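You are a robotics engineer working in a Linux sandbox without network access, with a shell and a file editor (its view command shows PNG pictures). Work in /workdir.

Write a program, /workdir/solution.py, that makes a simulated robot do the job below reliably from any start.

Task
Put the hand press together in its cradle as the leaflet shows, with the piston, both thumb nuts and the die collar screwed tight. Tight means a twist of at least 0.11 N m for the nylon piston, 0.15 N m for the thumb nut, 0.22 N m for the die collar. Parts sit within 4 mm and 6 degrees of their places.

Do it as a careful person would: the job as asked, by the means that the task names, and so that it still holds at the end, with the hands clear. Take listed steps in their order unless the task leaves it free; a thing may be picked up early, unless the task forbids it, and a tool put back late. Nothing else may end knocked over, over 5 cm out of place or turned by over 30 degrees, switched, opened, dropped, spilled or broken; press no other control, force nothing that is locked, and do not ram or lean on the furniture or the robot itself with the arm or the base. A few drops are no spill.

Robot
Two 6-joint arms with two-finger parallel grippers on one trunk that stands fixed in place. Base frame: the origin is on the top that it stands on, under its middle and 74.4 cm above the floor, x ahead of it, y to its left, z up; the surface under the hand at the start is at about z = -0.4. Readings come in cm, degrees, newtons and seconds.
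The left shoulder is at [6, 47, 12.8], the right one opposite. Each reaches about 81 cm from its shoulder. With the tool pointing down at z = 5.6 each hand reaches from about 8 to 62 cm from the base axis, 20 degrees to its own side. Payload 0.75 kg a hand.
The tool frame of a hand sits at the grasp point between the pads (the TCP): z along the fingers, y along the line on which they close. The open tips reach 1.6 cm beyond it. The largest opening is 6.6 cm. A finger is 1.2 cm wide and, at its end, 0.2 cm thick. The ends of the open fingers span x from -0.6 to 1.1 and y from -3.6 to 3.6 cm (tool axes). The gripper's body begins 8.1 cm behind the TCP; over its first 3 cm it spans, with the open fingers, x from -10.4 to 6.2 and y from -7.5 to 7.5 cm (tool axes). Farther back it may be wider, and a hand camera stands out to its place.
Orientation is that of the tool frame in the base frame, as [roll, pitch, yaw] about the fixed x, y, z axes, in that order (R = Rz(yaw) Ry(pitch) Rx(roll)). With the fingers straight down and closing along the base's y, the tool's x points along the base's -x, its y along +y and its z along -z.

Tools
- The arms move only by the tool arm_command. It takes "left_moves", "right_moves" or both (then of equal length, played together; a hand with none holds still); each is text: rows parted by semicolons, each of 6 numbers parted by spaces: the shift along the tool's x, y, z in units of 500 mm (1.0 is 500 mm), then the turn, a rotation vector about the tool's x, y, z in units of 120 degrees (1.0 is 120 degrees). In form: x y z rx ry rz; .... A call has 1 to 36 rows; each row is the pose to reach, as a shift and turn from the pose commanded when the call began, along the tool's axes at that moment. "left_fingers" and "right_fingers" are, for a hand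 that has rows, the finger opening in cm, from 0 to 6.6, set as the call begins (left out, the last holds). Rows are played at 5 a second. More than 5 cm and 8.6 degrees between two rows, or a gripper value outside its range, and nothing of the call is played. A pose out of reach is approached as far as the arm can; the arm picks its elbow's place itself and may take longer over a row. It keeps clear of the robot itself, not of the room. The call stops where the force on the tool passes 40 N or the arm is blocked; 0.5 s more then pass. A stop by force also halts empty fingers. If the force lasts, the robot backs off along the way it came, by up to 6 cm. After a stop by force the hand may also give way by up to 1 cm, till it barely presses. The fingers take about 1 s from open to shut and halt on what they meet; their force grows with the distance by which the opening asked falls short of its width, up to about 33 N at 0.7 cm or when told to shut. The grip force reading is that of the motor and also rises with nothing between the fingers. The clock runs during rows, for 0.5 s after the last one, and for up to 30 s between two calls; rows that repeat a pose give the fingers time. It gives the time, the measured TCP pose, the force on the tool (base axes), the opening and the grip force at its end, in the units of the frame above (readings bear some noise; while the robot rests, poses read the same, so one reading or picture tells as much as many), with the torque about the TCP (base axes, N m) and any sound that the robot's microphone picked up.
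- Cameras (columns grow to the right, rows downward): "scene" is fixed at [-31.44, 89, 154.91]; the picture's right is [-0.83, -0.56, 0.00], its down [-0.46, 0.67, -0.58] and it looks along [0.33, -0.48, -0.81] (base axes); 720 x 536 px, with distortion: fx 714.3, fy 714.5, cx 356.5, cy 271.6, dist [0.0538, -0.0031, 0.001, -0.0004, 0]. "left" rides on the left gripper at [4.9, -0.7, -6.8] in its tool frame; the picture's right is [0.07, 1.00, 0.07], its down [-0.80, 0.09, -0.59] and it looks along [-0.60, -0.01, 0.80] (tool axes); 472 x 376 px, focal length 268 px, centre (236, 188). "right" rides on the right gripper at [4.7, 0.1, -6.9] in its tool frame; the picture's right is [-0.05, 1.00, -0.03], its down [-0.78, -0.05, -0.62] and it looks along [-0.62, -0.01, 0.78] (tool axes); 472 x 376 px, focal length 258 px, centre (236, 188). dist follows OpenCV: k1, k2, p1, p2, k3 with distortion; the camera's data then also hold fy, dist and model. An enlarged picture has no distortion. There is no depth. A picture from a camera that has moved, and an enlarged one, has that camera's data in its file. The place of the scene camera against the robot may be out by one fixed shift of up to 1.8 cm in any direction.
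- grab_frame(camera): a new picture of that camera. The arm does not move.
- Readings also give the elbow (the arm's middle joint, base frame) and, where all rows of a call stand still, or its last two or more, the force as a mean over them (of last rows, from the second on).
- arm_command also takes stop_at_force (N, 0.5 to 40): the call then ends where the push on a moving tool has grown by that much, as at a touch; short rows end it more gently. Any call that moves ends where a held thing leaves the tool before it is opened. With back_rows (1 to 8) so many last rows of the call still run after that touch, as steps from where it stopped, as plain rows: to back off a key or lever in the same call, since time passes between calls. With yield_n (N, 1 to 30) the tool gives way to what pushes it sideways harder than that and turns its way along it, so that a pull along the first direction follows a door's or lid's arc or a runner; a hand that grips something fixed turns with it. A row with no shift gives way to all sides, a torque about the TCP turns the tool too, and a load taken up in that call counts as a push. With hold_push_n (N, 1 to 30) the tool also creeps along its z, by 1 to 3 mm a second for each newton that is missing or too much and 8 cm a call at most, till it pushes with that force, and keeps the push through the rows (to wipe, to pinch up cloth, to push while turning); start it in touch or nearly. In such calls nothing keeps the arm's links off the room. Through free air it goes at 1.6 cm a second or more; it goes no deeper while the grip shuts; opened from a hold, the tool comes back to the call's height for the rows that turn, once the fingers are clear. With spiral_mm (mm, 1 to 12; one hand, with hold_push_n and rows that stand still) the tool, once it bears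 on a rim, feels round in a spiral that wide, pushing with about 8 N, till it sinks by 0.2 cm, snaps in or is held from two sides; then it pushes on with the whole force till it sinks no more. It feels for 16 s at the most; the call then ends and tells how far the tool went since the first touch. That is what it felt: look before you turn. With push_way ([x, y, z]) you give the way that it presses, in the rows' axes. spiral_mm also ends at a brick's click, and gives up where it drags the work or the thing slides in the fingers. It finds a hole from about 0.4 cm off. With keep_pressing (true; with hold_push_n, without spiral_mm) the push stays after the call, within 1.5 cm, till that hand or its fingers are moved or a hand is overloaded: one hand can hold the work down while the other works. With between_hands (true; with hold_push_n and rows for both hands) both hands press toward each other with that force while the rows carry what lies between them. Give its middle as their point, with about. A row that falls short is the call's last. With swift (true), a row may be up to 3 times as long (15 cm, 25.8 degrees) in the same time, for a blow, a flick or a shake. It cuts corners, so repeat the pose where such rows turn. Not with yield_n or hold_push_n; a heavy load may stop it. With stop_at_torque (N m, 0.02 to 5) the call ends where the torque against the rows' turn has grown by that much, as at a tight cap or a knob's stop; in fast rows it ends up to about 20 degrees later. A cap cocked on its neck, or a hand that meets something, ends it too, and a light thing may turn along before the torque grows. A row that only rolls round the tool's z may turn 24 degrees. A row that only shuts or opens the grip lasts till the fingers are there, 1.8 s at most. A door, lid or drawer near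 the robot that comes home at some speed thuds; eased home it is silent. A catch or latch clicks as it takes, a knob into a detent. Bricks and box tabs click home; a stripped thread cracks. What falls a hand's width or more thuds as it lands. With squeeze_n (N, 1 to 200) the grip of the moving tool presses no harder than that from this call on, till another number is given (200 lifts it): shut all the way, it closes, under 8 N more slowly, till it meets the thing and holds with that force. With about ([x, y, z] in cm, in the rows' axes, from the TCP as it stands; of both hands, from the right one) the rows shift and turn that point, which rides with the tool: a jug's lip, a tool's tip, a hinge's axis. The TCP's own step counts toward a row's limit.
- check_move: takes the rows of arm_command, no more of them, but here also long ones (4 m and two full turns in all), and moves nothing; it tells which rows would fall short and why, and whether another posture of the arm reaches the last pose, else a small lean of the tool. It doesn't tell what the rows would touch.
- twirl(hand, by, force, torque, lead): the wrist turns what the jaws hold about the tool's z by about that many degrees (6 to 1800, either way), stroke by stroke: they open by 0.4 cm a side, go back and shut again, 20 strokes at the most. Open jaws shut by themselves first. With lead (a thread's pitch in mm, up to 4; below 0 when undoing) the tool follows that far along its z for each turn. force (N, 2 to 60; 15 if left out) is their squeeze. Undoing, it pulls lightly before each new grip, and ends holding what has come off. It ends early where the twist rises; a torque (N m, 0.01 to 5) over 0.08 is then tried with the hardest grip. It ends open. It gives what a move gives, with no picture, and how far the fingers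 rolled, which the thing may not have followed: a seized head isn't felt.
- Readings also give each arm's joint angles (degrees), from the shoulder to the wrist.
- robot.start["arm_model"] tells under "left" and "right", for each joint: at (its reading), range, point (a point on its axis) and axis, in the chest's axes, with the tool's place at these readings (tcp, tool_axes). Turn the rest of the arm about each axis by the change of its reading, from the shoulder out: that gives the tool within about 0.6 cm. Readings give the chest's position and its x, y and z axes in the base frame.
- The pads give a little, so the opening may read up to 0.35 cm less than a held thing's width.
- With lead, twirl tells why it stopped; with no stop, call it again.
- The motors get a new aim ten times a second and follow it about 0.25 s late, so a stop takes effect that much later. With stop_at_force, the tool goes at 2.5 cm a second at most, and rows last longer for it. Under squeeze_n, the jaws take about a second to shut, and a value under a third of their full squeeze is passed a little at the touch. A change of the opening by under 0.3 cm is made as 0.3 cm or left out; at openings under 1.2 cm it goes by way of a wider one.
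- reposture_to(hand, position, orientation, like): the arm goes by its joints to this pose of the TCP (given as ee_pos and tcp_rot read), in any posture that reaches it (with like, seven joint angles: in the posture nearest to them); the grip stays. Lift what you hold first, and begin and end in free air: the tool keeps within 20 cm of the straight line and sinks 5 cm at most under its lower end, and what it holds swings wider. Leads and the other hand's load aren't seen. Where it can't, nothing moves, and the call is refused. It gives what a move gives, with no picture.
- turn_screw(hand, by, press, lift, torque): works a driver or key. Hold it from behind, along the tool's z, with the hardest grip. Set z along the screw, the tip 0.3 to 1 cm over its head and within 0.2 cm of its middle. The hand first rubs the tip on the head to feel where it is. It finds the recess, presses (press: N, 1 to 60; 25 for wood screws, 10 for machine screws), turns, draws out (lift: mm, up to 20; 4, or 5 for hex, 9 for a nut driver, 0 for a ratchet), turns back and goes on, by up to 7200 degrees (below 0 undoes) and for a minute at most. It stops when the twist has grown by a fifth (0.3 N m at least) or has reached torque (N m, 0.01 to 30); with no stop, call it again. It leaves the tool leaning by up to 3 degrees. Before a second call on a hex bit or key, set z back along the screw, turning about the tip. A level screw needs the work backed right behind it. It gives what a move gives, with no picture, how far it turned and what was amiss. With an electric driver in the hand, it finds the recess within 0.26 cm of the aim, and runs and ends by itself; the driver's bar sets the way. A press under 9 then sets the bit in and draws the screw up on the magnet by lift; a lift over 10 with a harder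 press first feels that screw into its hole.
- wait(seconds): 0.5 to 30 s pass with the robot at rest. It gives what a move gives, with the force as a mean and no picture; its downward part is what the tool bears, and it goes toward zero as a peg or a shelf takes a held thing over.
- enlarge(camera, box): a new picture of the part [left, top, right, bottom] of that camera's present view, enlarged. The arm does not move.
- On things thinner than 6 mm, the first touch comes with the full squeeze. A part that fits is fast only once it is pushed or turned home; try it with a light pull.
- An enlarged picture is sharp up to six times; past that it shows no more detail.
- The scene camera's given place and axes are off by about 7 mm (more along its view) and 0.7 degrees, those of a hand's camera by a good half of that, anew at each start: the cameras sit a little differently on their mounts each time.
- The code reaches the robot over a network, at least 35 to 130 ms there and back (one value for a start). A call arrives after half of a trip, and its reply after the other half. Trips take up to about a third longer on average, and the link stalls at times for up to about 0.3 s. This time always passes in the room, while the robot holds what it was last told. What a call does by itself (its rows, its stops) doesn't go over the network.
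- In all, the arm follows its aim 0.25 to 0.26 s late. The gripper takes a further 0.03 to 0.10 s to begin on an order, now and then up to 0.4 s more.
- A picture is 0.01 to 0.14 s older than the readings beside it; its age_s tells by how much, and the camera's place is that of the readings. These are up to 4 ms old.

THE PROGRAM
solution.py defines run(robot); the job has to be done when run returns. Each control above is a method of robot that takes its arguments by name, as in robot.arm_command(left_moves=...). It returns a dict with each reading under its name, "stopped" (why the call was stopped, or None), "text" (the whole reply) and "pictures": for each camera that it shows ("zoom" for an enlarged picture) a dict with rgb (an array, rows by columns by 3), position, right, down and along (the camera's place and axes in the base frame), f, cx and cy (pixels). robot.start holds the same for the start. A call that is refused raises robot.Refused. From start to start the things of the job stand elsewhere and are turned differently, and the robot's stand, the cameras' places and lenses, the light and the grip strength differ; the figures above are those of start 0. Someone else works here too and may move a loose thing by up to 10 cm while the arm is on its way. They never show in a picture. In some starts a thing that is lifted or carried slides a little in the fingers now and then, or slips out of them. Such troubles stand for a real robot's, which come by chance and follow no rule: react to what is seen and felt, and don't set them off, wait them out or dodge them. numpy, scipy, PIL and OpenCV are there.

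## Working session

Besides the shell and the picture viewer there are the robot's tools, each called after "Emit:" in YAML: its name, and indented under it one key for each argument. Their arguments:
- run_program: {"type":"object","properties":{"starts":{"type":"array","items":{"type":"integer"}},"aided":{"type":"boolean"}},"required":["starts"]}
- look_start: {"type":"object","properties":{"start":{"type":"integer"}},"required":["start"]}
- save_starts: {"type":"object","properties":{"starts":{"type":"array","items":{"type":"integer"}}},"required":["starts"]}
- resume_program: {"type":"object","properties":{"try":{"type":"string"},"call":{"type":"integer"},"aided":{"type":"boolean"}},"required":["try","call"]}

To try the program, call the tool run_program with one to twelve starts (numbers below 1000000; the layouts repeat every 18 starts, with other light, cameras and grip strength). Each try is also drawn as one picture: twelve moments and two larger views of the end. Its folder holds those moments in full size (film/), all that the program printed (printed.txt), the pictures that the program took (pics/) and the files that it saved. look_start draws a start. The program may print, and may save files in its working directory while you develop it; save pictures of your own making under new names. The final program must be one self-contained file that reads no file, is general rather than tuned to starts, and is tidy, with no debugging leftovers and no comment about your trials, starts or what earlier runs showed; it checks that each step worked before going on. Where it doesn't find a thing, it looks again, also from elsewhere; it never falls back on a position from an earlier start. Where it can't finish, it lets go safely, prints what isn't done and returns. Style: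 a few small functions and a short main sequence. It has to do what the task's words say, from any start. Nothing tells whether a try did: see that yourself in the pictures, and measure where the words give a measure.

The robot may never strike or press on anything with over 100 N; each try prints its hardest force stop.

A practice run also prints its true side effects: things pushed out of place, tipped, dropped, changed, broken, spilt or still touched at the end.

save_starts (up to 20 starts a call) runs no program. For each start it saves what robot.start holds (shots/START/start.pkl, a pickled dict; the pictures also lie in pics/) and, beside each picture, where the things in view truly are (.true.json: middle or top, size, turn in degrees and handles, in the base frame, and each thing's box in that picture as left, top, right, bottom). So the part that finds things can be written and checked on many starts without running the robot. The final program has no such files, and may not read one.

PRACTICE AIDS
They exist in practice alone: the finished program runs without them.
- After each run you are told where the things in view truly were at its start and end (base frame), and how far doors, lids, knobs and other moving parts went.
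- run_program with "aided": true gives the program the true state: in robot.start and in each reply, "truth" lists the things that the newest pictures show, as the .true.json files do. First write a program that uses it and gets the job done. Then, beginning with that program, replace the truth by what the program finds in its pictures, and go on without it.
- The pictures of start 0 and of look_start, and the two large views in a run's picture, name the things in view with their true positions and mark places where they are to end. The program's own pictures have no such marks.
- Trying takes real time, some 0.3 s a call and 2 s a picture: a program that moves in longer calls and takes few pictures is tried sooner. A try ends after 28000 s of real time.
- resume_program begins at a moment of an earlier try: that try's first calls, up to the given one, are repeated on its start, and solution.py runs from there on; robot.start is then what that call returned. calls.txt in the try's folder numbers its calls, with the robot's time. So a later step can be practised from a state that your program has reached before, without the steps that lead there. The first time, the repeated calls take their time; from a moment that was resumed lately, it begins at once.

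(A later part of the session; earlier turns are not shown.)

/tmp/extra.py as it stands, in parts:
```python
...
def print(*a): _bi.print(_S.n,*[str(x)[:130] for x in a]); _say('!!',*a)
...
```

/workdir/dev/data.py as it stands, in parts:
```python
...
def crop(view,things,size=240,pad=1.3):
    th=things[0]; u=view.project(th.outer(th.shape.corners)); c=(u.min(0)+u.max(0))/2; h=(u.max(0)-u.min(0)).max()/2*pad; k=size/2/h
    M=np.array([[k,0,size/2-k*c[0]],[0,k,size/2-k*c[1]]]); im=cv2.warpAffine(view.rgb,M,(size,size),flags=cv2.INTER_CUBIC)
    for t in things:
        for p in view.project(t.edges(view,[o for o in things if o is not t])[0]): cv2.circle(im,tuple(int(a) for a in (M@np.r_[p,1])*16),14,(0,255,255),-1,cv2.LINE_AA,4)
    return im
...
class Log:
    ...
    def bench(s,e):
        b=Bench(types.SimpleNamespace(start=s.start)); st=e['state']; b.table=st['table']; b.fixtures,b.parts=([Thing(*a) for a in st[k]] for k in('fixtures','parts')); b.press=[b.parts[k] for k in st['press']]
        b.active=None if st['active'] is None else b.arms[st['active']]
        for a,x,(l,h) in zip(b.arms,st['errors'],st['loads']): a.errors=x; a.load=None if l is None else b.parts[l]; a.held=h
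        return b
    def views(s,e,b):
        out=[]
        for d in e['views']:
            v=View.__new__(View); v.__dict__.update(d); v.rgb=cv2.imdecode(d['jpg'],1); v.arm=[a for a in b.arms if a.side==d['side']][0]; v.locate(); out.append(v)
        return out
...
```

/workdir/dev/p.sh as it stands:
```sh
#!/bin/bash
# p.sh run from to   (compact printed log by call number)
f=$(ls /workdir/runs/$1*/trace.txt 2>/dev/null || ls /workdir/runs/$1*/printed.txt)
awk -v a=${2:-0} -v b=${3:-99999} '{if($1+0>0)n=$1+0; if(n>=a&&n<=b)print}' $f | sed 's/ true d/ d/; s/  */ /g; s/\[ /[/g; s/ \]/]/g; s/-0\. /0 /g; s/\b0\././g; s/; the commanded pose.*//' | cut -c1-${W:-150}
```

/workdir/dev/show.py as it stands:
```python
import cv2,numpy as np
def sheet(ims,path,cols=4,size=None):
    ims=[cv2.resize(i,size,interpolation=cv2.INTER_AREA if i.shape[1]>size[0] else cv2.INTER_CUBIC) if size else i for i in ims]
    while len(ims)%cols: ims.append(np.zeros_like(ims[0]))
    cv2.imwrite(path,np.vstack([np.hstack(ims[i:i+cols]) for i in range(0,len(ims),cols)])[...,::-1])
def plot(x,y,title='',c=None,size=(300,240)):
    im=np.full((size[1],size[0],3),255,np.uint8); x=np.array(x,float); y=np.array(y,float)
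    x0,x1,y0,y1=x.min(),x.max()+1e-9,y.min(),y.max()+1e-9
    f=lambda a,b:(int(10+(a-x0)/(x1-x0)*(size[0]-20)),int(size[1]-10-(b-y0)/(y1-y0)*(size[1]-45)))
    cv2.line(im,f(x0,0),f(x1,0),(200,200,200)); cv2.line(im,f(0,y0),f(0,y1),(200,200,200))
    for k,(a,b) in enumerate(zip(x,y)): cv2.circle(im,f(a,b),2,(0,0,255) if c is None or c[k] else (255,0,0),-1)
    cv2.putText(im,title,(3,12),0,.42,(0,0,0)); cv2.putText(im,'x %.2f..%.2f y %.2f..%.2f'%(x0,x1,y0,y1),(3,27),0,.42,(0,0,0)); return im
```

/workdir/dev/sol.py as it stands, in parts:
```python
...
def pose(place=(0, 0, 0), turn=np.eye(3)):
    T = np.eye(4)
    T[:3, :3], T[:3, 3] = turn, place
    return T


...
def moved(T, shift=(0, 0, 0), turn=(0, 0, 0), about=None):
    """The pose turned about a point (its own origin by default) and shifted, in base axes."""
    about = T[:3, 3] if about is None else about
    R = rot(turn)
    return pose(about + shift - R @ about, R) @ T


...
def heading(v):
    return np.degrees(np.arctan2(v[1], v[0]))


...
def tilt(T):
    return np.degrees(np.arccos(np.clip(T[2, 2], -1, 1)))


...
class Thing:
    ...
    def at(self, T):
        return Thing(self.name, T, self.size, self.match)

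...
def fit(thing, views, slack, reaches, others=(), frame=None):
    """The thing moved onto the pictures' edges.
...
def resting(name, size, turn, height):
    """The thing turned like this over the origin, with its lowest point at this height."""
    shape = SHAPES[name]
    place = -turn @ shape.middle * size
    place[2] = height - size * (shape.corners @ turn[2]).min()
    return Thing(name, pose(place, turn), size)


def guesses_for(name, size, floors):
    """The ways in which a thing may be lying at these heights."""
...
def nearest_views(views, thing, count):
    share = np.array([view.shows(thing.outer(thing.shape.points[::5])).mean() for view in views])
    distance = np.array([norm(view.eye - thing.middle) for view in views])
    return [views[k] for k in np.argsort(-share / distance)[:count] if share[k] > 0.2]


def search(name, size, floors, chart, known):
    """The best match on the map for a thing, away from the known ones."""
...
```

Emit:
run_program:
  starts: [180,181,182,183,184,188,189,190,191,193,195,196]
  aided: true

```text
start 180: the program ran to its end; ended at 2304 s after 1903 calls; force stops 0; side effects: none; picture: runs/040_start180/film.png
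truly, at the start (base frame, cm): pale press bar middle [28.2, 40.1, 3.0], turned 90.0 degrees; brass barrel middle [44.0, -22.4, 3.2], turned -86.0 degrees; dark press bar middle [37.1, 38.8, 2.3], turned -90.0 degrees; steel die middle [24.0, -32.3, 1.1], turned -36.0 degrees; nylon piston middle [38.6, -38.0, 1.7], turned 60.0 degrees; thumb nut middle [32.4, -30.2, 1.1], turned 130.0 degrees; thumb nut middle [26.9, -25.8, 1.1], turned -135.0 degrees; die collar middle [29.5, -43.7, 1.2], turned -104.0 degrees; press cradle middle [28.6, -1.7, 4.1], turned -90.0 degrees; brass parts board middle [34.2, -33.4, 0.7], turned -80.0 degrees; ribbed bar board middle [32.0, 39.4, 0.7], turned -97.0 degrees; hand press leaflet middle [62.0, -9.2, 12.9], turned -95.0 degrees
truly, at the end (base frame, cm): pale press bar middle [28.6, -1.8, 5.0], turned 90.0 degrees; brass barrel middle [28.6, -1.9, 9.5], turned -90.0 degrees; dark press bar middle [28.6, -1.9, 7.3], turned -90.0 degrees; steel die middle [28.6, -1.9, 12.8], turned -35.0 degrees; thumb nut middle [28.6, -6.8, 8.7], turned -123.0 degrees; die collar middle [28.6, -1.9, 12.4], turned 118.0 degrees; ribbed bar board middle [32.0, 39.4, 0.7], turned -97.0 degrees; brass parts board middle [34.2, -33.4, 0.7], turned -80.0 degrees
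1901 The press is put together.
1903 end real 2877 cpu 90 rss 438

start 181: the program ran to its end; ended at 2464 s after 1969 calls; force stops 0; side effects: none; picture: runs/040_start181/film.png
truly, at the start (base frame, cm): pale press bar middle [30.8, 41.9, 3.0], turned 75.0 degrees; brass barrel middle [37.7, -17.8, 4.1], turned 38.0 degrees; dark press bar middle [40.7, 35.6, 2.4], turned 77.0 degrees; steel die middle [25.2, -34.8, 1.5], turned 40.0 degrees; nylon piston middle [31.3, -35.2, 2.2], turned -142.0 degrees; thumb nut middle [20.8, -24.5, 1.5], turned 76.0 degrees; thumb nut middle [19.1, -34.0, 1.5], turned 139.0 degrees; die collar middle [38.8, -35.4, 1.4], turned 57.0 degrees; press cradle middle [26.0, 4.4, 4.8], turned -98.0 degrees; brass parts board middle [28.4, -28.3, 1.1], turned -98.0 degrees; hand press leaflet middle [59.5, 3.4, 13.1], turned -101.0 degrees; ribbed bar board middle [36.4, 39.1, 0.8], turned -116.0 degrees
truly, at the end (base frame, cm): pale press bar middle [26.0, 4.2, 5.7], turned 82.0 degrees; brass barrel middle [26.0, 4.1, 10.5], turned -99.0 degrees; dark press bar middle [26.0, 4.1, 8.2], turned 82.0 degrees; steel die middle [26.0, 4.1, 14.1], turned -55.0 degrees; thumb nut middle [26.9, 9.4, 9.7], turned 41.0 degrees; thumb nut middle [25.1, -1.1, 9.7], turned -17.0 degrees; die collar middle [26.0, 4.1, 13.8], turned 117.0 degrees; ribbed bar board middle [36.4, 39.1, 0.8], turned -116.0 degrees; brass parts board middle [28.4, -28.3, 1.1], turned -98.0 degrees
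1967 The press is put together.
1969 end real 3077 cpu 102 rss 437

start 182: the program ran to its end; ended at 2321 s after 1968 calls; force stops 0; side effects: none; picture: runs/040_start182/film.png
truly, at the start (base frame, cm): pale press bar middle [16.9, 24.3, 3.2], turned 78.0 degrees; brass barrel middle [43.5, -33.6, 3.8], turned -54.0 degrees; dark press bar middle [26.9, 21.6, 2.5], turned 73.0 degrees; steel die middle [49.5, -56.7, 0.7], turned 147.0 degrees; nylon piston middle [43.0, -50.7, 2.1], turned -71.0 degrees; thumb nut middle [27.5, -34.5, 0.7], turned -27.0 degrees; thumb nut middle [49.1, -44.9, 1.4], turned -118.0 degrees; die collar middle [34.3, -43.0, 1.5], turned -64.0 degrees; press cradle middle [26.8, -14.7, 4.5], turned -81.0 degrees; brass parts board middle [40.8, -43.5, 1.1], turned -82.0 degrees; ribbed bar board middle [21.4, 21.5, 0.9], turned -105.0 degrees; hand press leaflet middle [58.6, -4.2, 13.2], turned -86.0 degrees
truly, at the end (base frame, cm): pale press bar middle [26.9, -14.8, 5.3], turned 99.0 degrees; brass barrel middle [26.9, -14.8, 9.8], turned -82.0 degrees; dark press bar middle [26.9, -14.8, 7.7], turned 99.0 degrees; steel die middle [26.9, -14.8, 13.1], turned -138.0 degrees; thumb nut middle [27.6, -19.7, 9.1], turned 39.0 degrees; thumb nut middle [26.2, -9.9, 9.1], turned 3.0 degrees; die collar middle [26.9, -14.8, 12.8], turned -70.0 degrees; brass parts board middle [40.8, -43.5, 1.1], turned -82.0 degrees; ribbed bar board middle [21.4, 21.5, 0.9], turned -105.0 degrees; press cradle middle [26.9, -14.7, 4.5], turned -81.0 degrees
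1966 The press is put together.
1968 end real 2791 cpu 82 rss 437

start 183: the program ran to its end; ended at 2389 s after 1911 calls; force stops 0; side effects: none; picture: runs/040_start183/film.png
truly, at the start (base frame, cm): pale press bar middle [22.8, 28.0, 2.9], turned 84.0 degrees; brass barrel middle [44.8, -48.2, 3.6], turned 96.0 degrees; dark press bar middle [33.3, 26.8, 2.3], turned 66.0 degrees; steel die middle [26.7, -42.0, 1.2], turned 116.0 degrees; nylon piston middle [30.2, -33.6, 1.9], turned -28.0 degrees; thumb nut middle [33.4, -40.7, 1.2], turned 132.0 degrees; thumb nut middle [36.3, -32.2, 1.2], turned 148.0 degrees; die collar middle [46.6, -34.6, 1.0], turned -124.0 degrees; press cradle middle [32.7, -10.6, 4.3], turned -93.0 degrees; ribbed bar board middle [28.1, 27.4, 0.7], turned -96.0 degrees; brass parts board middle [35.8, -41.6, 0.9], turned -83.0 degrees; hand press leaflet middle [64.0, -5.2, 13.0], turned -89.0 degrees
truly, at the end (base frame, cm): pale press bar middle [32.7, -10.5, 5.2], turned 87.0 degrees; brass barrel middle [32.7, -10.5, 9.7], turned -92.0 degrees; dark press bar middle [32.7, -10.5, 7.5], turned 87.0 degrees; steel die middle [32.7, -10.6, 13.0], turned -154.0 degrees; thumb nut middle [32.6, -15.5, 8.9], turned -59.0 degrees; die collar middle [32.7, -10.5, 12.7], turned -38.0 degrees; brass parts board middle [35.5, -41.6, 0.9], turned -84.0 degrees; ribbed bar board middle [28.1, 27.4, 0.7], turned -96.0 degrees; press cradle middle [32.7, -10.6, 4.3], turned -93.0 degrees
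1910 The press is put together.
1911 end real 3054 cpu 89 rss 437

start 184: the program ran to its end; ended at 1100 s after 979 calls; force stops 0; side effects: none; picture: runs/040_start184/film.png
truly, at the start (base frame, cm): pale press bar middle [22.8, 17.0, 3.2], turned 103.0 degrees; brass barrel middle [43.5, -46.8, 3.8], turned -25.0 degrees; dark press bar middle [33.6, 19.2, 2.6], turned 107.0 degrees; steel die middle [50.2, -51.9, 1.5], turned 25.0 degrees; nylon piston middle [34.8, -55.8, 2.1], turned 0.0 degrees; thumb nut middle [42.7, -36.8, 0.7], turned -74.0 degrees; thumb nut middle [40.2, -55.9, 1.5], turned -118.0 degrees; die collar middle [55.6, -56.7, 1.5], turned -145.0 degrees; brass parts board middle [42.7, -55.4, 1.1], turned -45.0 degrees; press cradle middle [30.8, -20.8, 4.4], turned -75.0 degrees; ribbed bar board middle [27.7, 18.1, 1.0], turned -77.0 degrees; hand press leaflet middle [61.3, -11.6, 13.2], turned -78.0 degrees
truly, at the end (base frame, cm): pale press bar middle [30.8, -20.8, 5.3], turned 105.0 degrees; brass barrel middle [30.8, -20.8, 9.7], turned 105.0 degrees; dark press bar middle [30.8, -20.8, 7.6], turned 105.0 degrees; steel die middle [50.2, -51.9, 1.5], turned 25.0 degrees; thumb nut middle [36.5, -39.6, 0.7], turned -67.0 degrees; thumb nut middle [40.2, -55.9, 1.5], turned -118.0 degrees; die collar middle [55.6, -56.7, 1.5], turned -145.0 degrees; brass parts board middle [42.7, -55.4, 1.1], turned -45.0 degrees; press cradle middle [30.8, -20.8, 4.4], turned -75.0 degrees; hand press leaflet middle [61.3, -11.6, 13.2], turned -78.0 degrees; ribbed bar board middle [27.7, 18.1, 1.0], turned -77.0 degrees
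Traceback (most recent call last):
  File "solution.py", line 1648, in run
    try: _run(p)
         ~~~~^^^
  File "solution.py", line 1486, in run
    assemble(bench, troubles)
    ~~~~~~~~^^^^^^^^^^^^^^^^^
  File "solution.py", line 1477, in assemble
    attempt(bench, step)
    ~~~~~~~^^^^^^^^^^^^^
  File "solution.py", line 1544, in <lambda>
    old=globals()[name]; globals()[name]=lambda *a,**k:f(old,*a,**k)
                                                       ~^^^^^^^^^^^^
  File "solution.py", line 1627, in _
    return old(b,step)
  File "solution.py", line 1462, in attempt
    fetch(bench, step)
    ~~~~~^^^^^^^^^^^^^
  File "solution.py", line 1422, in fetch
    find(bench, builder, part)
    ~~~~^^^^^^^^^^^^^^^^^^^^^^
  File "solution.py", line 970, in find
    seek(bench, thing, everywhere=thing.misses % 2 == 1)
    ~~~~^^^^^^^^^^^^^^^^^^^^^^^^^^^^^^^^^^^^^^^^^^^^^^^^
  File "solution.py", line 1544, in <lambda>
    old=globals()[name]; globals()[name]=lambda *a,**k:f(old,*a,**k)
                                                       ~^^^^^^^^^^^^
TypeError: _() got an unexpected keyword argument 'everywhere'
979 end real 1282 cpu 71 rss 438

start 188: the program ran to its end; ended at 2209 s after 1700 calls; force stops 0; side effects: none; picture: runs/040_start188/film.png
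truly, at the start (base frame, cm): pale press bar middle [26.6, 45.6, 3.2], turned 80.0 degrees; brass barrel middle [39.6, -19.6, 3.9], turned 116.0 degrees; dark press bar middle [39.1, 42.0, 2.6], turned 102.0 degrees; steel die middle [44.8, -14.1, 1.2], turned 140.0 degrees; nylon piston middle [25.6, -37.2, 1.3], turned -79.0 degrees; thumb nut middle [29.2, -15.6, 1.5], turned 170.0 degrees; thumb nut middle [32.1, -25.6, 1.5], turned -47.0 degrees; die collar middle [31.0, -36.0, 0.8], turned 103.0 degrees; brass parts board middle [34.4, -21.7, 1.1], turned -87.0 degrees; press cradle middle [25.0, 8.2, 4.6], turned -87.0 degrees; hand press leaflet middle [57.6, 3.4, 13.3], turned -90.0 degrees; ribbed bar board middle [32.1, 43.9, 1.0], turned -91.0 degrees
truly, at the end (base frame, cm): pale press bar middle [25.0, 8.0, 5.4], turned -87.0 degrees; brass barrel middle [25.0, 7.9, 9.9], turned 94.0 degrees; dark press bar middle [25.0, 7.9, 7.8], turned 93.0 degrees; steel die middle [44.6, -14.2, 1.1], turned 145.0 degrees; nylon piston middle [25.0, 8.0, 8.8], turned -2.0 degrees; thumb nut middle [25.4, 3.0, 9.1], turned -14.0 degrees; thumb nut middle [24.7, 12.9, 9.1], turned -133.0 degrees; die collar middle [31.0, -36.0, 0.8], turned 103.0 degrees; brass parts board middle [34.1, -22.1, 1.1], turned -88.0 degrees; ribbed bar board middle [32.1, 43.9, 1.0], turned -91.0 degrees; press cradle middle [25.0, 8.2, 4.6], turned -87.0 degrees
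Traceback (most recent call last):
  File "solution.py", line 1648, in run
    try: _run(p)
         ~~~~^^^
  File "solution.py", line 1486, in run
    assemble(bench, troubles)
    ~~~~~~~~^^^^^^^^^^^^^^^^^
  File "solution.py", line 1477, in assemble
    attempt(bench, step)
    ~~~~~~~^^^^^^^^^^^^^
  File "solution.py", line 1544, in <lambda>
    old=globals()[name]; globals()[name]=lambda *a,**k:f(old,*a,**k)
                                                       ~^^^^^^^^^^^^
  File "solution.py", line 1627, in _
    return old(b,step)
  File "solution.py", line 1462, in attempt
    fetch(bench, step)
    ~~~~~^^^^^^^^^^^^^
  File "solution.py", line 1417, in fetch
    stage(bench, bench.nearest_arms(part)[0], builder, step)
    ~~~~~^^^^^^^^^^^^^^^^^^^^^^^^^^^^^^^^^^^^^^^^^^^^^^^^^^^
  File "solution.py", line 1403, in stage
    find(bench, arm, part)
    ~~~~^^^^^^^^^^^^^^^^^^
  File "solution.py", line 970, in find
    seek(bench, thing, everywhere=thing.misses % 2 == 1)
    ~~~~^^^^^^^^^^^^^^^^^^^^^^^^^^^^^^^^^^^^^^^^^^^^^^^^
  File "solution.py", line 1544, in <lambda>
    old=globals()[name]; globals()[name]=lambda *a,**k:f(old,*a,**k)
                                                       ~^^^^^^^^^^^^
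TypeError: _() got an unexpected keyword argument 'everywhere'
1700 end real 2823 cpu 92 rss 438

start 189: the program ran to its end; ended at 2909 s after 2299 calls; force stops 0; side effects: none; picture: runs/040_start189/film.png
truly, at the start (base frame, cm): pale press bar middle [23.4, 40.1, 2.5], turned 99.0 degrees; brass barrel middle [38.7, -32.4, 3.1], turned 172.0 degrees; dark press bar middle [31.7, 39.4, 1.9], turned 103.0 degrees; steel die middle [24.2, -22.4, 0.7], turned 66.0 degrees; nylon piston middle [29.6, -39.5, 1.4], turned 18.0 degrees; thumb nut middle [17.3, -22.5, 0.0], turned 92.0 degrees; thumb nut middle [36.7, -38.0, 0.7], turned 140.0 degrees; die collar middle [39.0, -24.8, 0.8], turned 35.0 degrees; brass parts board middle [29.7, -29.3, 0.3], turned -94.0 degrees; press cradle middle [23.3, 3.6, 3.8], turned -93.0 degrees; hand press leaflet middle [56.2, 1.4, 12.5], turned -99.0 degrees; ribbed bar board middle [28.5, 39.9, 0.2], turned -92.0 degrees
truly, at the end (base frame, cm): pale press bar middle [23.4, 3.5, 4.7], turned -93.0 degrees; brass barrel middle [23.3, 3.4, 9.2], turned 86.0 degrees; dark press bar middle [23.3, 3.4, 7.1], turned 87.0 degrees; steel die middle [23.4, 3.4, 12.6], turned -143.0 degrees; thumb nut middle [23.0, -1.6, 8.5], turned -34.0 degrees; die collar middle [9.8, -7.8, 0.0], turned 1.0 degrees; press cradle middle [23.3, 3.6, 3.8], turned -93.0 degrees; brass parts board middle [29.7, -29.3, 0.4], turned -94.0 degrees; hand press leaflet middle [56.2, 1.4, 12.5], turned -99.0 degrees; ribbed bar board middle [28.5, 39.9, 0.2], turned -92.0 degrees
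1771 nut: the nut is not between the fingers
Traceback (most recent call last):
  File "solution.py", line 1648, in run
    try: _run(p)
         ~~~~^^^
  File "solution.py", line 1486, in run
    assemble(bench, troubles)
    ~~~~~~~~^^^^^^^^^^^^^^^^^
  File "solution.py", line 1477, in assemble
    attempt(bench, step)
    ~~~~~~~^^^^^^^^^^^^^
  File "solution.py", line 1544, in <lambda>
    old=globals()[name]; globals()[name]=lambda *a,**k:f(old,*a,**k)
                                                       ~^^^^^^^^^^^^
  File "solution.py", line 1627, in _
    return old(b,step)
  File "solution.py", line 1462, in attempt
    fetch(bench, step)
    ~~~~~^^^^^^^^^^^^^
  File "solution.py", line 1422, in fetch
    find(bench, builder, part)
    ~~~~^^^^^^^^^^^^^^^^^^^^^^
  File "solution.py", line 970, in find
    seek(bench, thing, everywhere=thing.misses % 2 == 1)
    ~~~~^^^^^^^^^^^^^^^^^^^^^^^^^^^^^^^^^^^^^^^^^^^^^^^^
  File "solution.py", line 1544, in <lambda>
    old=globals()[name]; globals()[name]=lambda *a,**k:f(old,*a,**k)
                                                       ~^^^^^^^^^^^^
TypeError: _() got an unexpected keyword argument 'everywhere'
2299 end real 3735 cpu 99 rss 438

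start 190: the program ran to its end; ended at 2751 s after 2041 calls; force stops 0; side effects: none; picture: runs/040_start190/film.png
truly, at the start (base frame, cm): pale press bar middle [26.2, 51.2, 2.8], turned 92.0 degrees; brass barrel middle [41.5, -8.7, 3.3], turned 88.0 degrees; dark press bar middle [37.6, 51.2, 2.2], turned 95.0 degrees; steel die middle [40.7, -20.9, 0.9], turned 177.0 degrees; nylon piston middle [49.3, -28.4, 1.2], turned -41.0 degrees; thumb nut middle [27.4, -31.7, 0.2], turned -124.0 degrees; thumb nut middle [50.6, -20.8, 0.4], turned 92.0 degrees; die collar middle [42.5, -28.5, 1.0], turned -128.0 degrees; ribbed bar board middle [32.6, 51.4, 0.5], turned -89.0 degrees; pink food colour bottle middle [51.4, -72.6, 40.1], turned -87.0 degrees; press cradle middle [29.4, 11.4, 3.9], turned -87.0 degrees; green food colour bottle middle [52.3, -89.5, 40.1], turned -69.0 degrees; hand press leaflet middle [62.6, 8.9, 12.7], turned -81.0 degrees
truly, at the end (base frame, cm): pale press bar middle [29.4, 11.2, 4.8], turned -87.0 degrees; brass barrel middle [29.4, 11.1, 9.2], turned 94.0 degrees; dark press bar middle [29.4, 11.1, 7.1], turned 93.0 degrees; steel die middle [29.4, 11.1, 12.5], turned -121.0 degrees; thumb nut middle [29.1, 16.0, 8.5], turned 149.0 degrees; thumb nut middle [29.7, 6.3, 8.5], turned 39.0 degrees; die collar middle [15.3, 8.9, 0.2], turned -83.0 degrees; press cradle middle [29.4, 11.4, 3.9], turned -87.0 degrees; brass parts board middle [39.1, -19.6, 0.6], turned -89.0 degrees; pink food colour bottle middle [51.4, -72.6, 40.1], turned -87.0 degrees
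Traceback (most recent call last):
  File "solution.py", line 1648, in run
    try: _run(p)
         ~~~~^^^
  File "solution.py", line 1486, in run
    assemble(bench, troubles)
    ~~~~~~~~^^^^^^^^^^^^^^^^^
  File "solution.py", line 1477, in assemble
    attempt(bench, step)
    ~~~~~~~^^^^^^^^^^^^^
  File "solution.py", line 1544, in <lambda>
    old=globals()[name]; globals()[name]=lambda *a,**k:f(old,*a,**k)
                                                       ~^^^^^^^^^^^^
  File "solution.py", line 1627, in _
    return old(b,step)
  File "solution.py", line 1462, in attempt
    fetch(bench, step)
    ~~~~~^^^^^^^^^^^^^
  File "solution.py", line 1422, in fetch
    find(bench, builder, part)
    ~~~~^^^^^^^^^^^^^^^^^^^^^^
  File "solution.py", line 970, in find
    seek(bench, thing, everywhere=thing.misses % 2 == 1)
    ~~~~^^^^^^^^^^^^^^^^^^^^^^^^^^^^^^^^^^^^^^^^^^^^^^^^
  File "solution.py", line 1544, in <lambda>
    old=globals()[name]; globals()[name]=lambda *a,**k:f(old,*a,**k)
                                                       ~^^^^^^^^^^^^
TypeError: _() got an unexpected keyword argument 'everywhere'
2041 end real 3226 cpu 102 rss 438

start 191: the program ran to its end; ended at 2767 s after 2035 calls; force stops 0; side effects: none; picture: runs/040_start191/film.png
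truly, at the start (base frame, cm): pale press bar middle [23.7, 37.4, 3.0], turned 98.0 degrees; brass barrel middle [43.2, -22.7, 3.9], turned 85.0 degrees; dark press bar middle [34.4, 36.9, 2.3], turned 74.0 degrees; steel die middle [28.4, -34.7, 1.4], turned 85.0 degrees; nylon piston middle [37.7, -34.9, 2.1], turned -24.0 degrees; thumb nut middle [41.6, -45.0, 1.4], turned 143.0 degrees; thumb nut middle [29.2, -21.8, 1.4], turned 168.0 degrees; die collar middle [29.0, -45.0, 1.4], turned 143.0 degrees; press cradle middle [26.7, -2.2, 4.6], turned -87.0 degrees; ribbed bar board middle [27.4, 37.2, 0.7], turned -95.0 degrees; hand press leaflet middle [58.6, 3.8, 13.0], turned -86.0 degrees; brass parts board middle [35.6, -33.7, 1.0], turned -87.0 degrees
truly, at the end (base frame, cm): pale press bar middle [26.7, -2.0, 5.6], turned -87.0 degrees; brass barrel middle [26.7, -2.0, 10.4], turned 92.0 degrees; dark press bar middle [26.7, -2.0, 8.1], turned 93.0 degrees; steel die middle [26.7, -2.0, 14.0], turned 119.0 degrees; thumb nut middle [26.9, -7.3, 9.6], turned -176.0 degrees; thumb nut middle [26.5, 3.3, 9.6], turned 96.0 degrees; die collar middle [26.7, -2.0, 13.6], turned 176.0 degrees; ribbed bar board middle [27.4, 37.2, 0.7], turned -95.0 degrees; brass parts board middle [35.6, -33.7, 1.0], turned -87.0 degrees
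2033 The press is put together.
2035 end real 3470 cpu 90 rss 438

start 193: the program ran to its end; ended at 2512 s after 2026 calls; force stops 0; side effects: none; picture: runs/040_start193/film.png
truly, at the start (base frame, cm): pale press bar middle [36.6, 40.7, 3.2], turned -111.0 degrees; brass barrel middle [41.4, -23.0, 3.7], turned -89.0 degrees; dark press bar middle [45.7, 40.3, 2.6], turned 84.0 degrees; steel die middle [19.2, -28.2, 0.7], turned 73.0 degrees; nylon piston middle [33.0, -18.1, 2.0], turned -144.0 degrees; thumb nut middle [24.2, -20.9, 1.4], turned -156.0 degrees; thumb nut middle [18.0, -36.9, 0.7], turned 151.0 degrees; die collar middle [28.4, -33.6, 1.5], turned 108.0 degrees; press cradle middle [33.6, 3.3, 4.4], turned -124.0 degrees; brass parts board middle [31.9, -27.3, 1.1], turned -96.0 degrees; hand press leaflet middle [59.2, -3.6, 13.2], turned -101.0 degrees; ribbed bar board middle [40.8, 40.7, 1.0], turned -96.0 degrees
truly, at the end (base frame, cm): pale press bar middle [33.7, 3.5, 5.2], turned 56.0 degrees; brass barrel middle [33.7, 3.5, 9.6], turned 56.0 degrees; dark press bar middle [33.7, 3.5, 7.5], turned 56.0 degrees; steel die middle [33.7, 3.5, 12.8], turned 129.0 degrees; thumb nut middle [36.4, 7.5, 8.8], turned -132.0 degrees; thumb nut middle [31.0, -0.5, 8.8], turned 142.0 degrees; die collar middle [33.7, 3.5, 12.5], turned 65.0 degrees; ribbed bar board middle [40.8, 40.7, 1.0], turned -96.0 degrees; brass parts board middle [31.9, -27.3, 1.1], turned -96.0 degrees
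2024 The press is put together.
2026 end real 2952 cpu 93 rss 437

start 195: the program ran to its end; ended at 2190 s after 1795 calls; force stops 0; side effects: none; picture: runs/040_start195/film.png
truly, at the start (base frame, cm): pale press bar middle [27.2, 32.0, 2.3], turned 97.0 degrees; brass barrel middle [37.9, -40.8, 3.3], turned 110.0 degrees; dark press bar middle [35.3, 33.3, 1.6], turned 97.0 degrees; steel die middle [42.9, -31.1, 0.7], turned -115.0 degrees; nylon piston middle [25.7, -39.7, 1.4], turned -21.0 degrees; thumb nut middle [24.0, -30.5, 0.7], turned 22.0 degrees; die collar middle [24.6, -48.4, 0.7], turned -168.0 degrees; press cradle middle [28.9, -5.1, 4.0], turned -87.0 degrees; hand press leaflet middle [59.2, 1.5, 12.3], turned -97.0 degrees; ribbed bar board middle [32.3, 32.4, 0.0], turned -78.0 degrees; brass parts board middle [32.2, -42.7, 0.3], turned -91.0 degrees
truly, at the end (base frame, cm): pale press bar middle [29.0, -4.9, 4.9], turned 93.0 degrees; brass barrel middle [29.0, -4.9, 9.8], turned -88.0 degrees; dark press bar middle [28.9, -4.9, 7.4], turned 92.0 degrees; steel die middle [29.0, -4.8, 13.3], turned -83.0 degrees; thumb nut middle [28.8, 0.5, 8.9], turned 154.0 degrees; thumb nut middle [29.1, -10.2, 8.9], turned 38.0 degrees; die collar middle [29.0, -4.9, 13.0], turned 5.0 degrees; brass parts board middle [32.1, -42.7, 0.3], turned -91.0 degrees; ribbed bar board middle [32.3, 32.4, 0.0], turned -78.0 degrees
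1793 The press is put together.
1795 end real 2750 cpu 81 rss 437

start 196: the program ran to its end; ended at 1684 s after 1335 calls; force stops 0; side effects: none; picture: runs/040_start196/film.png
truly, at the start (base frame, cm): pale press bar middle [28.3, 48.1, 2.8], turned -122.0 degrees; brass barrel middle [36.2, -19.5, 3.4], turned -157.0 degrees; dark press bar middle [37.5, 43.8, 2.2], turned -124.0 degrees; steel die middle [29.4, -14.3, 1.1], turned -55.0 degrees; nylon piston middle [19.9, -30.1, 1.7], turned 72.0 degrees; thumb nut middle [19.6, -16.8, 1.1], turned 64.0 degrees; die collar middle [16.7, -38.3, 0.4], turned 9.0 degrees; press cradle middle [28.3, 6.6, 4.1], turned -97.0 degrees; hand press leaflet middle [58.2, -0.5, 12.9], turned -91.0 degrees; brass parts board middle [28.4, -24.6, 0.7], turned -93.0 degrees; ribbed bar board middle [32.9, 46.0, 0.6], turned -115.0 degrees
truly, at the end (base frame, cm): pale press bar middle [28.4, 6.5, 4.9], turned 83.0 degrees; brass barrel middle [28.3, 6.4, 9.3], turned -98.0 degrees; dark press bar middle [28.3, 6.4, 7.2], turned 83.0 degrees; steel die middle [29.5, -14.6, 1.1], turned -55.0 degrees; nylon piston middle [28.4, 6.5, 8.2], turned 11.0 degrees; thumb nut middle [6.0, -4.5, 0.4], turned 84.0 degrees; thumb nut middle [29.1, 11.2, 8.5], turned 1.0 degrees; die collar middle [16.7, -38.3, 0.4], turned 9.0 degrees; press cradle middle [28.3, 6.6, 4.1], turned -97.0 degrees; brass parts board middle [28.3, -24.9, 0.7], turned -94.0 degrees; hand press leaflet middle [58.2, -0.5, 12.9], turned -91.0 degrees
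Traceback (most recent call last):
  File "solution.py", line 1648, in run
    try: _run(p)
         ~~~~^^^
  File "solution.py", line 1486, in run
    assemble(bench, troubles)
    ~~~~~~~~^^^^^^^^^^^^^^^^^
  File "solution.py", line 1477, in assemble
    attempt(bench, step)
    ~~~~~~~^^^^^^^^^^^^^
  File "solution.py", line 1544, in <lambda>
    old=globals()[name]; globals()[name]=lambda *a,**k:f(old,*a,**k)
                                                       ~^^^^^^^^^^^^
  File "solution.py", line 1627, in _
    return old(b,step)
  File "solution.py", line 1462, in attempt
    fetch(bench, step)
    ~~~~~^^^^^^^^^^^^^
  File "solution.py", line 1422, in fetch
    find(bench, builder, part)
    ~~~~^^^^^^^^^^^^^^^^^^^^^^
  File "solution.py", line 970, in find
    seek(bench, thing, everywhere=thing.misses % 2 == 1)
    ~~~~^^^^^^^^^^^^^^^^^^^^^^^^^^^^^^^^^^^^^^^^^^^^^^^^
  File "solution.py", line 1544, in <lambda>
    old=globals()[name]; globals()[name]=lambda *a,**k:f(old,*a,**k)
                                                       ~^^^^^^^^^^^^
TypeError: _() got an unexpected keyword argument 'everywhere'
1335 end real 2277 cpu 81 rss 438
```

```bash
cd /workdir && for r in 184 188 189 190 196; do W=135 dev/p.sh 040_start$r | tail -8 | head -7; echo; done; W=135 dev/p.sh 040_start189 1750 1830; grep -h "marks" runs/040*/trace.txt | awk '{printf "%s ",$4}'; grep -h straighten runs/040*/trace.txt | cut -c24- | tr '\n' ';'
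```

```text
 951 1079 see r dark bar 3 m0.72 at [31.07 -20.65 7.56] moved [-.02 .12 -.04] tilt .2 d[.3 .2 -.] tilt 0 yaw 105.0
 951 1079 finish dark bar True [.09 -.06 -.02] tilt .2 yaw .2
 951 1079 ===== nut real 1260
 951 1079 attempt
 970 1088 see r cradle 3 m0.73 at [31.08 -20.67 4.47] moved [.01 . .01] tilt .2 d[.3 .1 .1] tilt 0 yaw -75.0
 970 1088 see r barrel 3 m0.76 at [31.07 -20.65 9.73] moved [.03 .09 -.02] tilt .0 d[.3 .2 .] tilt 0 yaw 105.0
 979 1100 see r nut 3 m0.03 at [42.97 -36.86 .83] moved [.01 -.14 .12] tilt 4.5 d[6.5 2.7 .1] tilt 0 yaw -67.0

1668 2162 tighten .22 [.02 .05 .03 .02 .18 .25 .26]
1691 2177 see l cradle 3 m0.75 at [24.9 7.96 4.59] moved [-.03 .01 -.03] tilt .6 d[-.1 -.2 -.] tilt 0 yaw -87.0
1691 2177 see l nut 3 m0.63 at [24.6 12.7 9.16] moved [-.02 .05 .02] tilt .5 d[-.1 -.2 .1] tilt 0 yaw -133.0
1691 2177 finish nut True [.05 .02 .06] tilt .5 yaw -.0
1691 2177 ===== die real 2797
1691 2177 attempt
1700 2209 see r die 2 m0.13 at [8.84 -36.22 .61] moved [.29 -.19 -.5] tilt 43.6 d[-35.8 -22. -.5] tilt 29 yaw 145.0

2256 2854 hand collar m0.65 open -.18 shift [.02 -.03 .06] turn [.2 .2 .2] d[-.3 -.1 .] tilt 1 yaw 8.0
2260 2859 sink 1.48 False [.01 .22 -.69] push 11
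2267 2868 set down collar [12.12 .1 -.17]
2267 2868 attempt
2292 2892 see l cradle 3 m0.74 at [23.01 3.81 3.8] moved [-.01 .03 .06] tilt .1 d[-.3 .2 .] tilt 0 yaw -93.0
2292 2892 see l die 3 m0.75 at [23.06 3.55 12.65] moved [.01 0 -.02] tilt .5 d[-.3 .1 .] tilt 0 yaw -143.0
2299 2909 see l collar 2 m0.37 at [12.01 .11 -.35] moved [-.1 . -.18] tilt 1.6 d[2.1 7.8 -.4] tilt 0 yaw 1.0

2001 2701 hand collar m0.65 open -.09 shift [-.01 . .02] turn [.2 -.3 .3] d[.4 -.3 -.1] tilt 0 yaw -77.0
2006 2708 sink 1.57 False [.03 .03 -1.09] push 10
2012 2716 set down collar [14.83 0 .22]
2012 2716 attempt
2032 2735 see l cradle 3 m0.75 at [29.88 11.04 4.05] moved [-.01 0 -.02] tilt .3 d[.5 -.4 .1] tilt 0 yaw -87.0
2032 2735 see l die 3 m0.77 at [29.82 10.77 12.71] moved [-.01 .01 .02] tilt .1 d[.4 -.3 .2] tilt 0 yaw -121.0
2041 2751 see l collar 3 m0.05 at [15.02 .29 .27] moved [.19 .3 .05] tilt 7.9 d[-.3 -8.6 .1] tilt 0 yaw -83.0

1293 1634 hand nut m0.78 open -.09 shift [-.02 -.04 .03] turn [.1 .7 .] d[.3 .3 -.2] tilt 3 yaw 81.0
1298 1641 sink 1.45 False [.03 .16 -.98] push 15
1304 1649 set down nut [15.19 .24 .32]
1304 1649 attempt
1325 1669 see l cradle 3 m0.70 at [28.5 6.81 4.16] moved [-.01 .03 .04] tilt .3 d[.2 .2 .1] tilt 0 yaw -97.0
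1325 1669 see l barrel 3 m0.74 at [28.52 6.65 9.4] moved [.01 -.12 -.02] tilt .1 d[.2 .2 .1] tilt 0 yaw -98.0
1335 1684 see l nut 3 m0.03 at [15.55 .41 .09] moved [.35 .17 -.23] tilt 4.6 d[-13.6 -10.8 -8.4] tilt 0 yaw 1.0

1750 2228 home 1 [.07 -.09 .01] [-.3 -.1 .1] elbow 60
1763 2243 sink 3.81 True [-.06 -.01 -4.07] push 1
1764 2243 stroke h0.06 m0.64 [22.71 -1.39 8.53] [.08 .04 .84] w-11
1771 2252 stroke h0.05 m0.73 [22.79 -1.56 8.41] [-.77 .02 .94] w20
1771 2252 !! nut: the nut is not between the fingers
1771 2252 attempt
1793 2264 see l cradle 3 m0.70 at [23. 3.82 3.71] moved [-.09 .6 -.01] tilt .3 d[-.3 .2 -.1] tilt 0 yaw -93.0
1793 2264 see l nut 3 m0.66 at [22.72 -1.43 8.38] moved [.01 -.46 .03] tilt .1 d[-.3 .2 -.1] tilt 0 yaw -28.0
1793 2264 begun nut [-.46 -.04 .07] tilt .1 yaw -.0
1801 2283 home 2 [-.02 -.09 .22] [.1 0 -.3] elbow 59
1815 2299 sink 4.02 True [-.04 -.13 -4.03] push 2
1816 2299 stroke h0.07 m0.66 [22.77 -1.47 8.51] [.12 .2 1.12] w-12
1823 2307 stroke h0.07 m0.70 [22.74 -1.43 8.57] [-.03 .09 .95] w-9
3565 7154 5971 3734 5793 6747 3601 5911 7883 3189 4283 7568 barrel 0.3 -> 0.3;dark bar -0.8 -> -0.8;dark bar 0.0 -> 0.0;barrel 0.2 -> 0.2;dark bar -0.6 -> -0.6;barrel 0.6 -> 0.6;dark bar 0.1 -> 0.1;barrel -0.4 -> -0.4;dark bar 0.2 -> 0.2;barrel 0.0 -> 0.0;dark bar -0.1 -> -0.1;barrel -0.2 -> -0.2;dark bar -0.4 -> -0.4;barrel 0.1 -> 0.1;dark bar -0.0 -> -0.0;barrel 0.3 -> 0.3;dark bar -0.1 -> -0.1;barrel -0.2 -> -0.2;dark bar -0.0 -> -0.0;barrel 0.2 -> 0.2;dark bar -0.5 -> -0.5;barrel -0.7 -> -0.7;dark bar -0.3 -> -0.3;barrel 0.6 -> 0.6;dark bar 0.2 -> 0.2;
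```

```bash
cd /workdir && W=135 dev/p.sh 040_start189 1000 1950 | grep -E "see l (cradle 3|barrel|nut 3)|begun|finish|=====|!!"; grep -hE "begun|finish" runs/040*/trace.txt | python3 -c "
import sys,re,numpy as np,collections
np.set_printoptions(precision=2,suppress=True,linewidth=200)
D=collections.defaultdict(list)
for l in sys.stdin:
    m=re.search(r'(begun|finish) ([a-z ]+?) (True |False )?\[(.*?)\] tilt (\S+)',l); D[m[2],m[1],m[3]].append(np.r_[np.array(m[4].split(),float),float(m[5])])
for k,v in D.items(): v=np.array(v); print(k,len(v),'min',v.min(0),'max',v.max(0))
"
```

```text
1049 1256 begun nut [.02 -.06 .74] tilt 1.6 yaw 24.7
1325 1637 finish nut True [.29 -.02 .03] tilt 1.2 yaw 2.1
1325 1637 ===== nut real 2113
1385 1723 see l cradle 3 m0.77 at [23.01 3.79 3.74] moved [-.04 .1 -.07] tilt .1 d[-.3 .2 -.1] tilt 0 yaw -93.0
1385 1723 see l barrel 3 m0.79 at [23.04 4.01 9.22] moved [.02 .32 -.05] tilt .5 d[-.3 .1 .] tilt 0 yaw 86.0
1395 1739 see l nut 3 m0.61 at [11.83 -2.88 -.08] moved [-.13 -.04 .14] tilt 1.6 d[-.3 .1 -.1] tilt 0 yaw 123.0
1460 1824 see l cradle 3 m0.74 at [23.01 3.77 3.72] moved [. -.02 -.04] tilt .3 d[-.3 .2 -.1] tilt 0 yaw -93.0
1460 1824 see l nut 3 m0.69 at [23.38 8.99 9.11] moved [-.01 .01 .16] tilt .5 d[-.3 .2 -.1] tilt 0 yaw 76.0
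1460 1824 begun nut [. .02 .78] tilt .5 yaw 1.9
1723 2202 see l cradle 3 m0.76 at [23.01 3.77 3.73] moved [.02 .47 .] tilt .3 d[-.3 .2 -.1] tilt 0 yaw -93.0
1723 2202 see l nut 3 m0.70 at [23.36 8.63 8.39] moved [-.03 -.34 -.12] tilt 1.1 d[-.3 .1 -.1] tilt 0 yaw -49.0
1723 2202 finish nut True [-.35 .02 .05] tilt 1.1 yaw 1.9
1723 2202 ===== nut real 2841
1745 2216 see l cradle 3 m0.75 at [23.02 3.83 3.71] moved [. .07 -.02] tilt .3 d[-.3 .2 -.1] tilt 0 yaw -93.0
1745 2216 see l nut 3 m0.70 at [22.71 -1.36 8.37] moved [-.02 -.37 .02] tilt .4 d[-.3 .1 -.1] tilt 0 yaw -25.0
1745 2216 begun nut [-.41 -.02 .06] tilt .4 yaw 2.2
1771 2252 !! nut: the nut is not between the fingers
1793 2264 see l cradle 3 m0.70 at [23. 3.82 3.71] moved [-.09 .6 -.01] tilt .3 d[-.3 .2 -.1] tilt 0 yaw -93.0
1793 2264 see l nut 3 m0.66 at [22.72 -1.43 8.38] moved [.01 -.46 .03] tilt .1 d[-.3 .2 -.1] tilt 0 yaw -28.0
1793 2264 begun nut [-.46 -.04 .07] tilt .1 yaw -.0
('pale bar', 'finish', 'True ') 12 min [-0.21 -0.04 -0.06  0.1 ] max [0.06 0.04 0.03 2.  ]
('piston', 'begun', None) 12 min [-0.13 -0.06  0.4   0.1 ] max [0.09 0.03 0.63 0.5 ]
('piston', 'finish', 'True ') 12 min [-0.12 -0.08 -0.02  0.1 ] max [0.19 0.02 0.06 0.5 ]
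('barrel', 'finish', 'True ') 12 min [-0.15 -0.17 -0.01  0.  ] max [ 0.16 -0.01  0.05  0.5 ]
('dark bar', 'begun', None) 13 min [-0.15 -0.14  0.16  0.3 ] max [0.28 0.05 6.09 3.5 ]
('dark bar', 'finish', 'True ') 12 min [-0.21 -0.14 -0.02  0.  ] max [0.09 0.08 0.1  1.3 ]
('nut', 'begun', None) 32 min [-0.46 -0.13 -0.06  0.1 ] max [0.38 0.17 0.79 2.7 ]
('nut', 'finish', 'True ') 31 min [-0.5  -0.15 -0.05  0.2 ] max [0.44 0.14 0.08 2.5 ]
('die', 'finish', 'True ') 9 min [-0.06 -0.05 -0.05  0.1 ] max [0.06 0.05 0.04 0.6 ]
('collar', 'begun', None) 7 min [-0.04 -0.04  0.41  0.3 ] max [0.14 0.06 0.52 1.  ]
('collar', 'finish', 'True ') 7 min [-0.25 -0.04 -0.03  0.4 ] max [0.07 0.05 0.05 1.4 ]
```

```bash
cd /workdir && grep -h survey runs/040*/trace.txt runs/039*/trace.txt | sed -E 's/.*(barr.*die [^|]*)\|.*/\1/' | sed -E 's/\([-0-9,]*\) //g'; cat > dev/t_die.py <<'E'
from data import *
ims=[]
for run,yaw in(('040_start188',140),('039_start170',140)):
    L=Log(run); e=[e for e in L.ev if e['kind']=='scan'][0]; st=[e for e in L.ev if e['kind']=='state'][0]; b=L.bench(st); views=L.views(e,b)
    s=b.parts[0].size; d=np.array([-.2,-.1,0]); g=resting('die',s,np.eye(3),b.table); g.pose=moved(g.pose,np.r_[44.8,-14.1,.3]+d)
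    vs=nearest_views(views,g,5); slack=[0.7, 0.7, 0.5, 12, 12, 10,.001]; reaches=.15*np.array([3, 2.5, 2, 1.3, 1, 0.7])
    R=sorted([fit(x.at(moved(x.pose,g.middle*(1,1,0))),vs,slack,reaches) for x in guesses_for('die',s,[b.table])],key=lambda r:-r.match)
    for r in R[:4]: print(run,r.match,r.middle,tilt(r.pose),heading(r.pose[:3,2]))
    r=fit(R[0],vs,slack,reaches,b.fixtures[-1:]); print('with board',r.match,[round(norm(v.eye-g.middle)) for v in vs])
    ims+=[crop(v,[R[0]],200,2) for v in vs]
    w=b.parts[-1]
    if norm(w.middle-g.middle)>3: ims+=[crop(v,[w],200,2) for v in nearest_views(views,w,5)]
sheet(ims,'/tmp/a.png',5)
E
python3 dev/t_die.py
```

```text
barr 0.77 t13 | pist 0.77 t95 | coll 0.81 t2 | nut 0.77 t2 | nut 0.73 t2 | die 0.67 t2 
barr 0.63 t0 | pist 0.70 t96 | coll 0.70 t20 | nut 0.71 t0 | nut 0.71 t4 | die 0.61 t2 
barr 0.82 t1 | pist 0.85 t95 | coll 0.81 t1 | nut 0.80 t3 | nut 0.79 t2 | die 0.76 t1 
barr 0.79 t0 | pist 0.82 t96 | coll 0.81 t15 | nut 0.78 t4 | nut 0.78 t2 | die 0.65 t1 
barr 0.78 t0 | pist 0.79 t96 | coll 0.81 t2 | nut 0.73 t3 | nut 0.72 t3 | die 0.69 t1 
barr 0.68 t1 | pist 0.76 t95 | coll 0.74 t1 | nut 0.77 t1 | nut 0.65 t1 | die 0.51 t50 
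barr 0.73 t1 | pist 0.81 t96 | coll 0.78 t1 | nut 0.74 t3 | nut 0.72 t2 | die 0.68 t1 
barr 0.73 t0 | pist 0.76 t104 | coll 0.80 t2 | nut 0.75 t1 | nut 0.58 t25 | die 0.73 t2 
barr 0.68 t0 | pist 0.65 t96 | coll 0.73 t0 | nut 0.73 t2 | nut 0.68 t4 | die 0.65 t2 
barr 0.83 t0 | pist 0.80 t96 | coll 0.82 t1 | nut 0.72 t1 | nut 0.76 t4 | die 0.76 t0 
barr 0.81 t0 | pist 0.86 t96 | coll 0.81 t1 | nut 0.80 t2 | nut 0.78 t2 | die 0.72 t1 
barr 0.82 t0 | pist 0.76 t96 | coll 0.74 t2 | nut 0.78 t2 | nut 0.76 t2 | die 0.79 t1 
barr 0.75 t0 | pist 0.84 t96 | coll 0.80 t15 | nut 0.76 t3 | nut 0.76 t2 | die 0.63 t3 
barr 0.76 t0 | pist 0.76 t95 | coll 0.82 t2 | nut 0.74 t3 | nut 0.72 t0 | die 0.68 t1 
barr 0.79 t0 | pist 0.72 t105 | coll 0.76 t2 | nut 0.75 t2 | nut 0.74 t2 | die 0.70 t2 
barr 0.70 t0 | pist 0.79 t90 | coll 0.75 t3 | nut 0.70 t6 | nut 0.67 t2 | die 0.69 t3 
barr 0.73 t6 | pist 0.76 t96 | coll 0.71 t1 | nut 0.72 t5 | nut 0.70 t3 | die 0.66 t2 
barr 0.81 t1 | pist 0.76 t95 | coll 0.75 t1 | nut 0.79 t1 | nut 0.79 t2 | die 0.45 t50 
barr 0.74 t0 | pist 0.74 t96 | coll 0.78 t2 | nut 0.71 t3 | nut 0.70 t1 | die 0.69 t1 
barr 0.77 t0 | pist 0.82 t104 | coll 0.65 t12 | nut 0.80 t1 | nut 0.74 t2 | die 0.65 t5 
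barr 0.82 t0 | pist 0.83 t96 | coll 0.83 t1 | nut 0.74 t3 | nut 0.81 t2 | die 0.78 t0 
barr 0.75 t0 | pist 0.83 t96 | coll 0.76 t15 | nut 0.70 t2 | nut 0.68 t5 | die 0.74 t2 
barr 0.81 t0 | pist 0.78 t96 | coll 0.74 t0 | nut 0.80 t1 | nut 0.76 t2 | die 0.73 t0 
barr 0.76 t0 | pist 0.77 t95 | coll 0.78 t1 | nut 0.77 t2 | nut 0.68 t3 | die 0.73 t1 
040_start188 0.5295401712563019 [ 44.55 -14.23   0.98] 39.537927922193056 2.4143717495440913
040_start188 0.44461420525454903 [ 44.47 -14.28   0.91] 43.53070529131031 11.28566084420853
040_start188 0.43301264365853975 [ 44.51 -14.26   0.84] 29.35501554924476 14.895729904087101
040_start188 0.4323276803504792 [ 44.52 -14.24   0.86] 27.314481882425813 9.226765232305329
with board 0.5252420622070029 [30, 31, 34, 38, 41]
039_start170 0.6262966289472247 [ 44.64 -14.19   0.78] 37.137830842320504 1.8216450505624193
039_start170 0.6192000812793119 [ 44.63 -14.19   0.78] 37.69066093792672 2.0506513098466934
039_start170 0.5013634941562414 [ 44.58 -14.2    0.67] 25.74484360728743 8.809285248341371
039_start170 0.5011523540534152 [ 44.59 -14.2    0.66] 25.66615355251412 9.458744502831562
with board 0.6216833363845534 [30, 30, 33, 37, 37]
```

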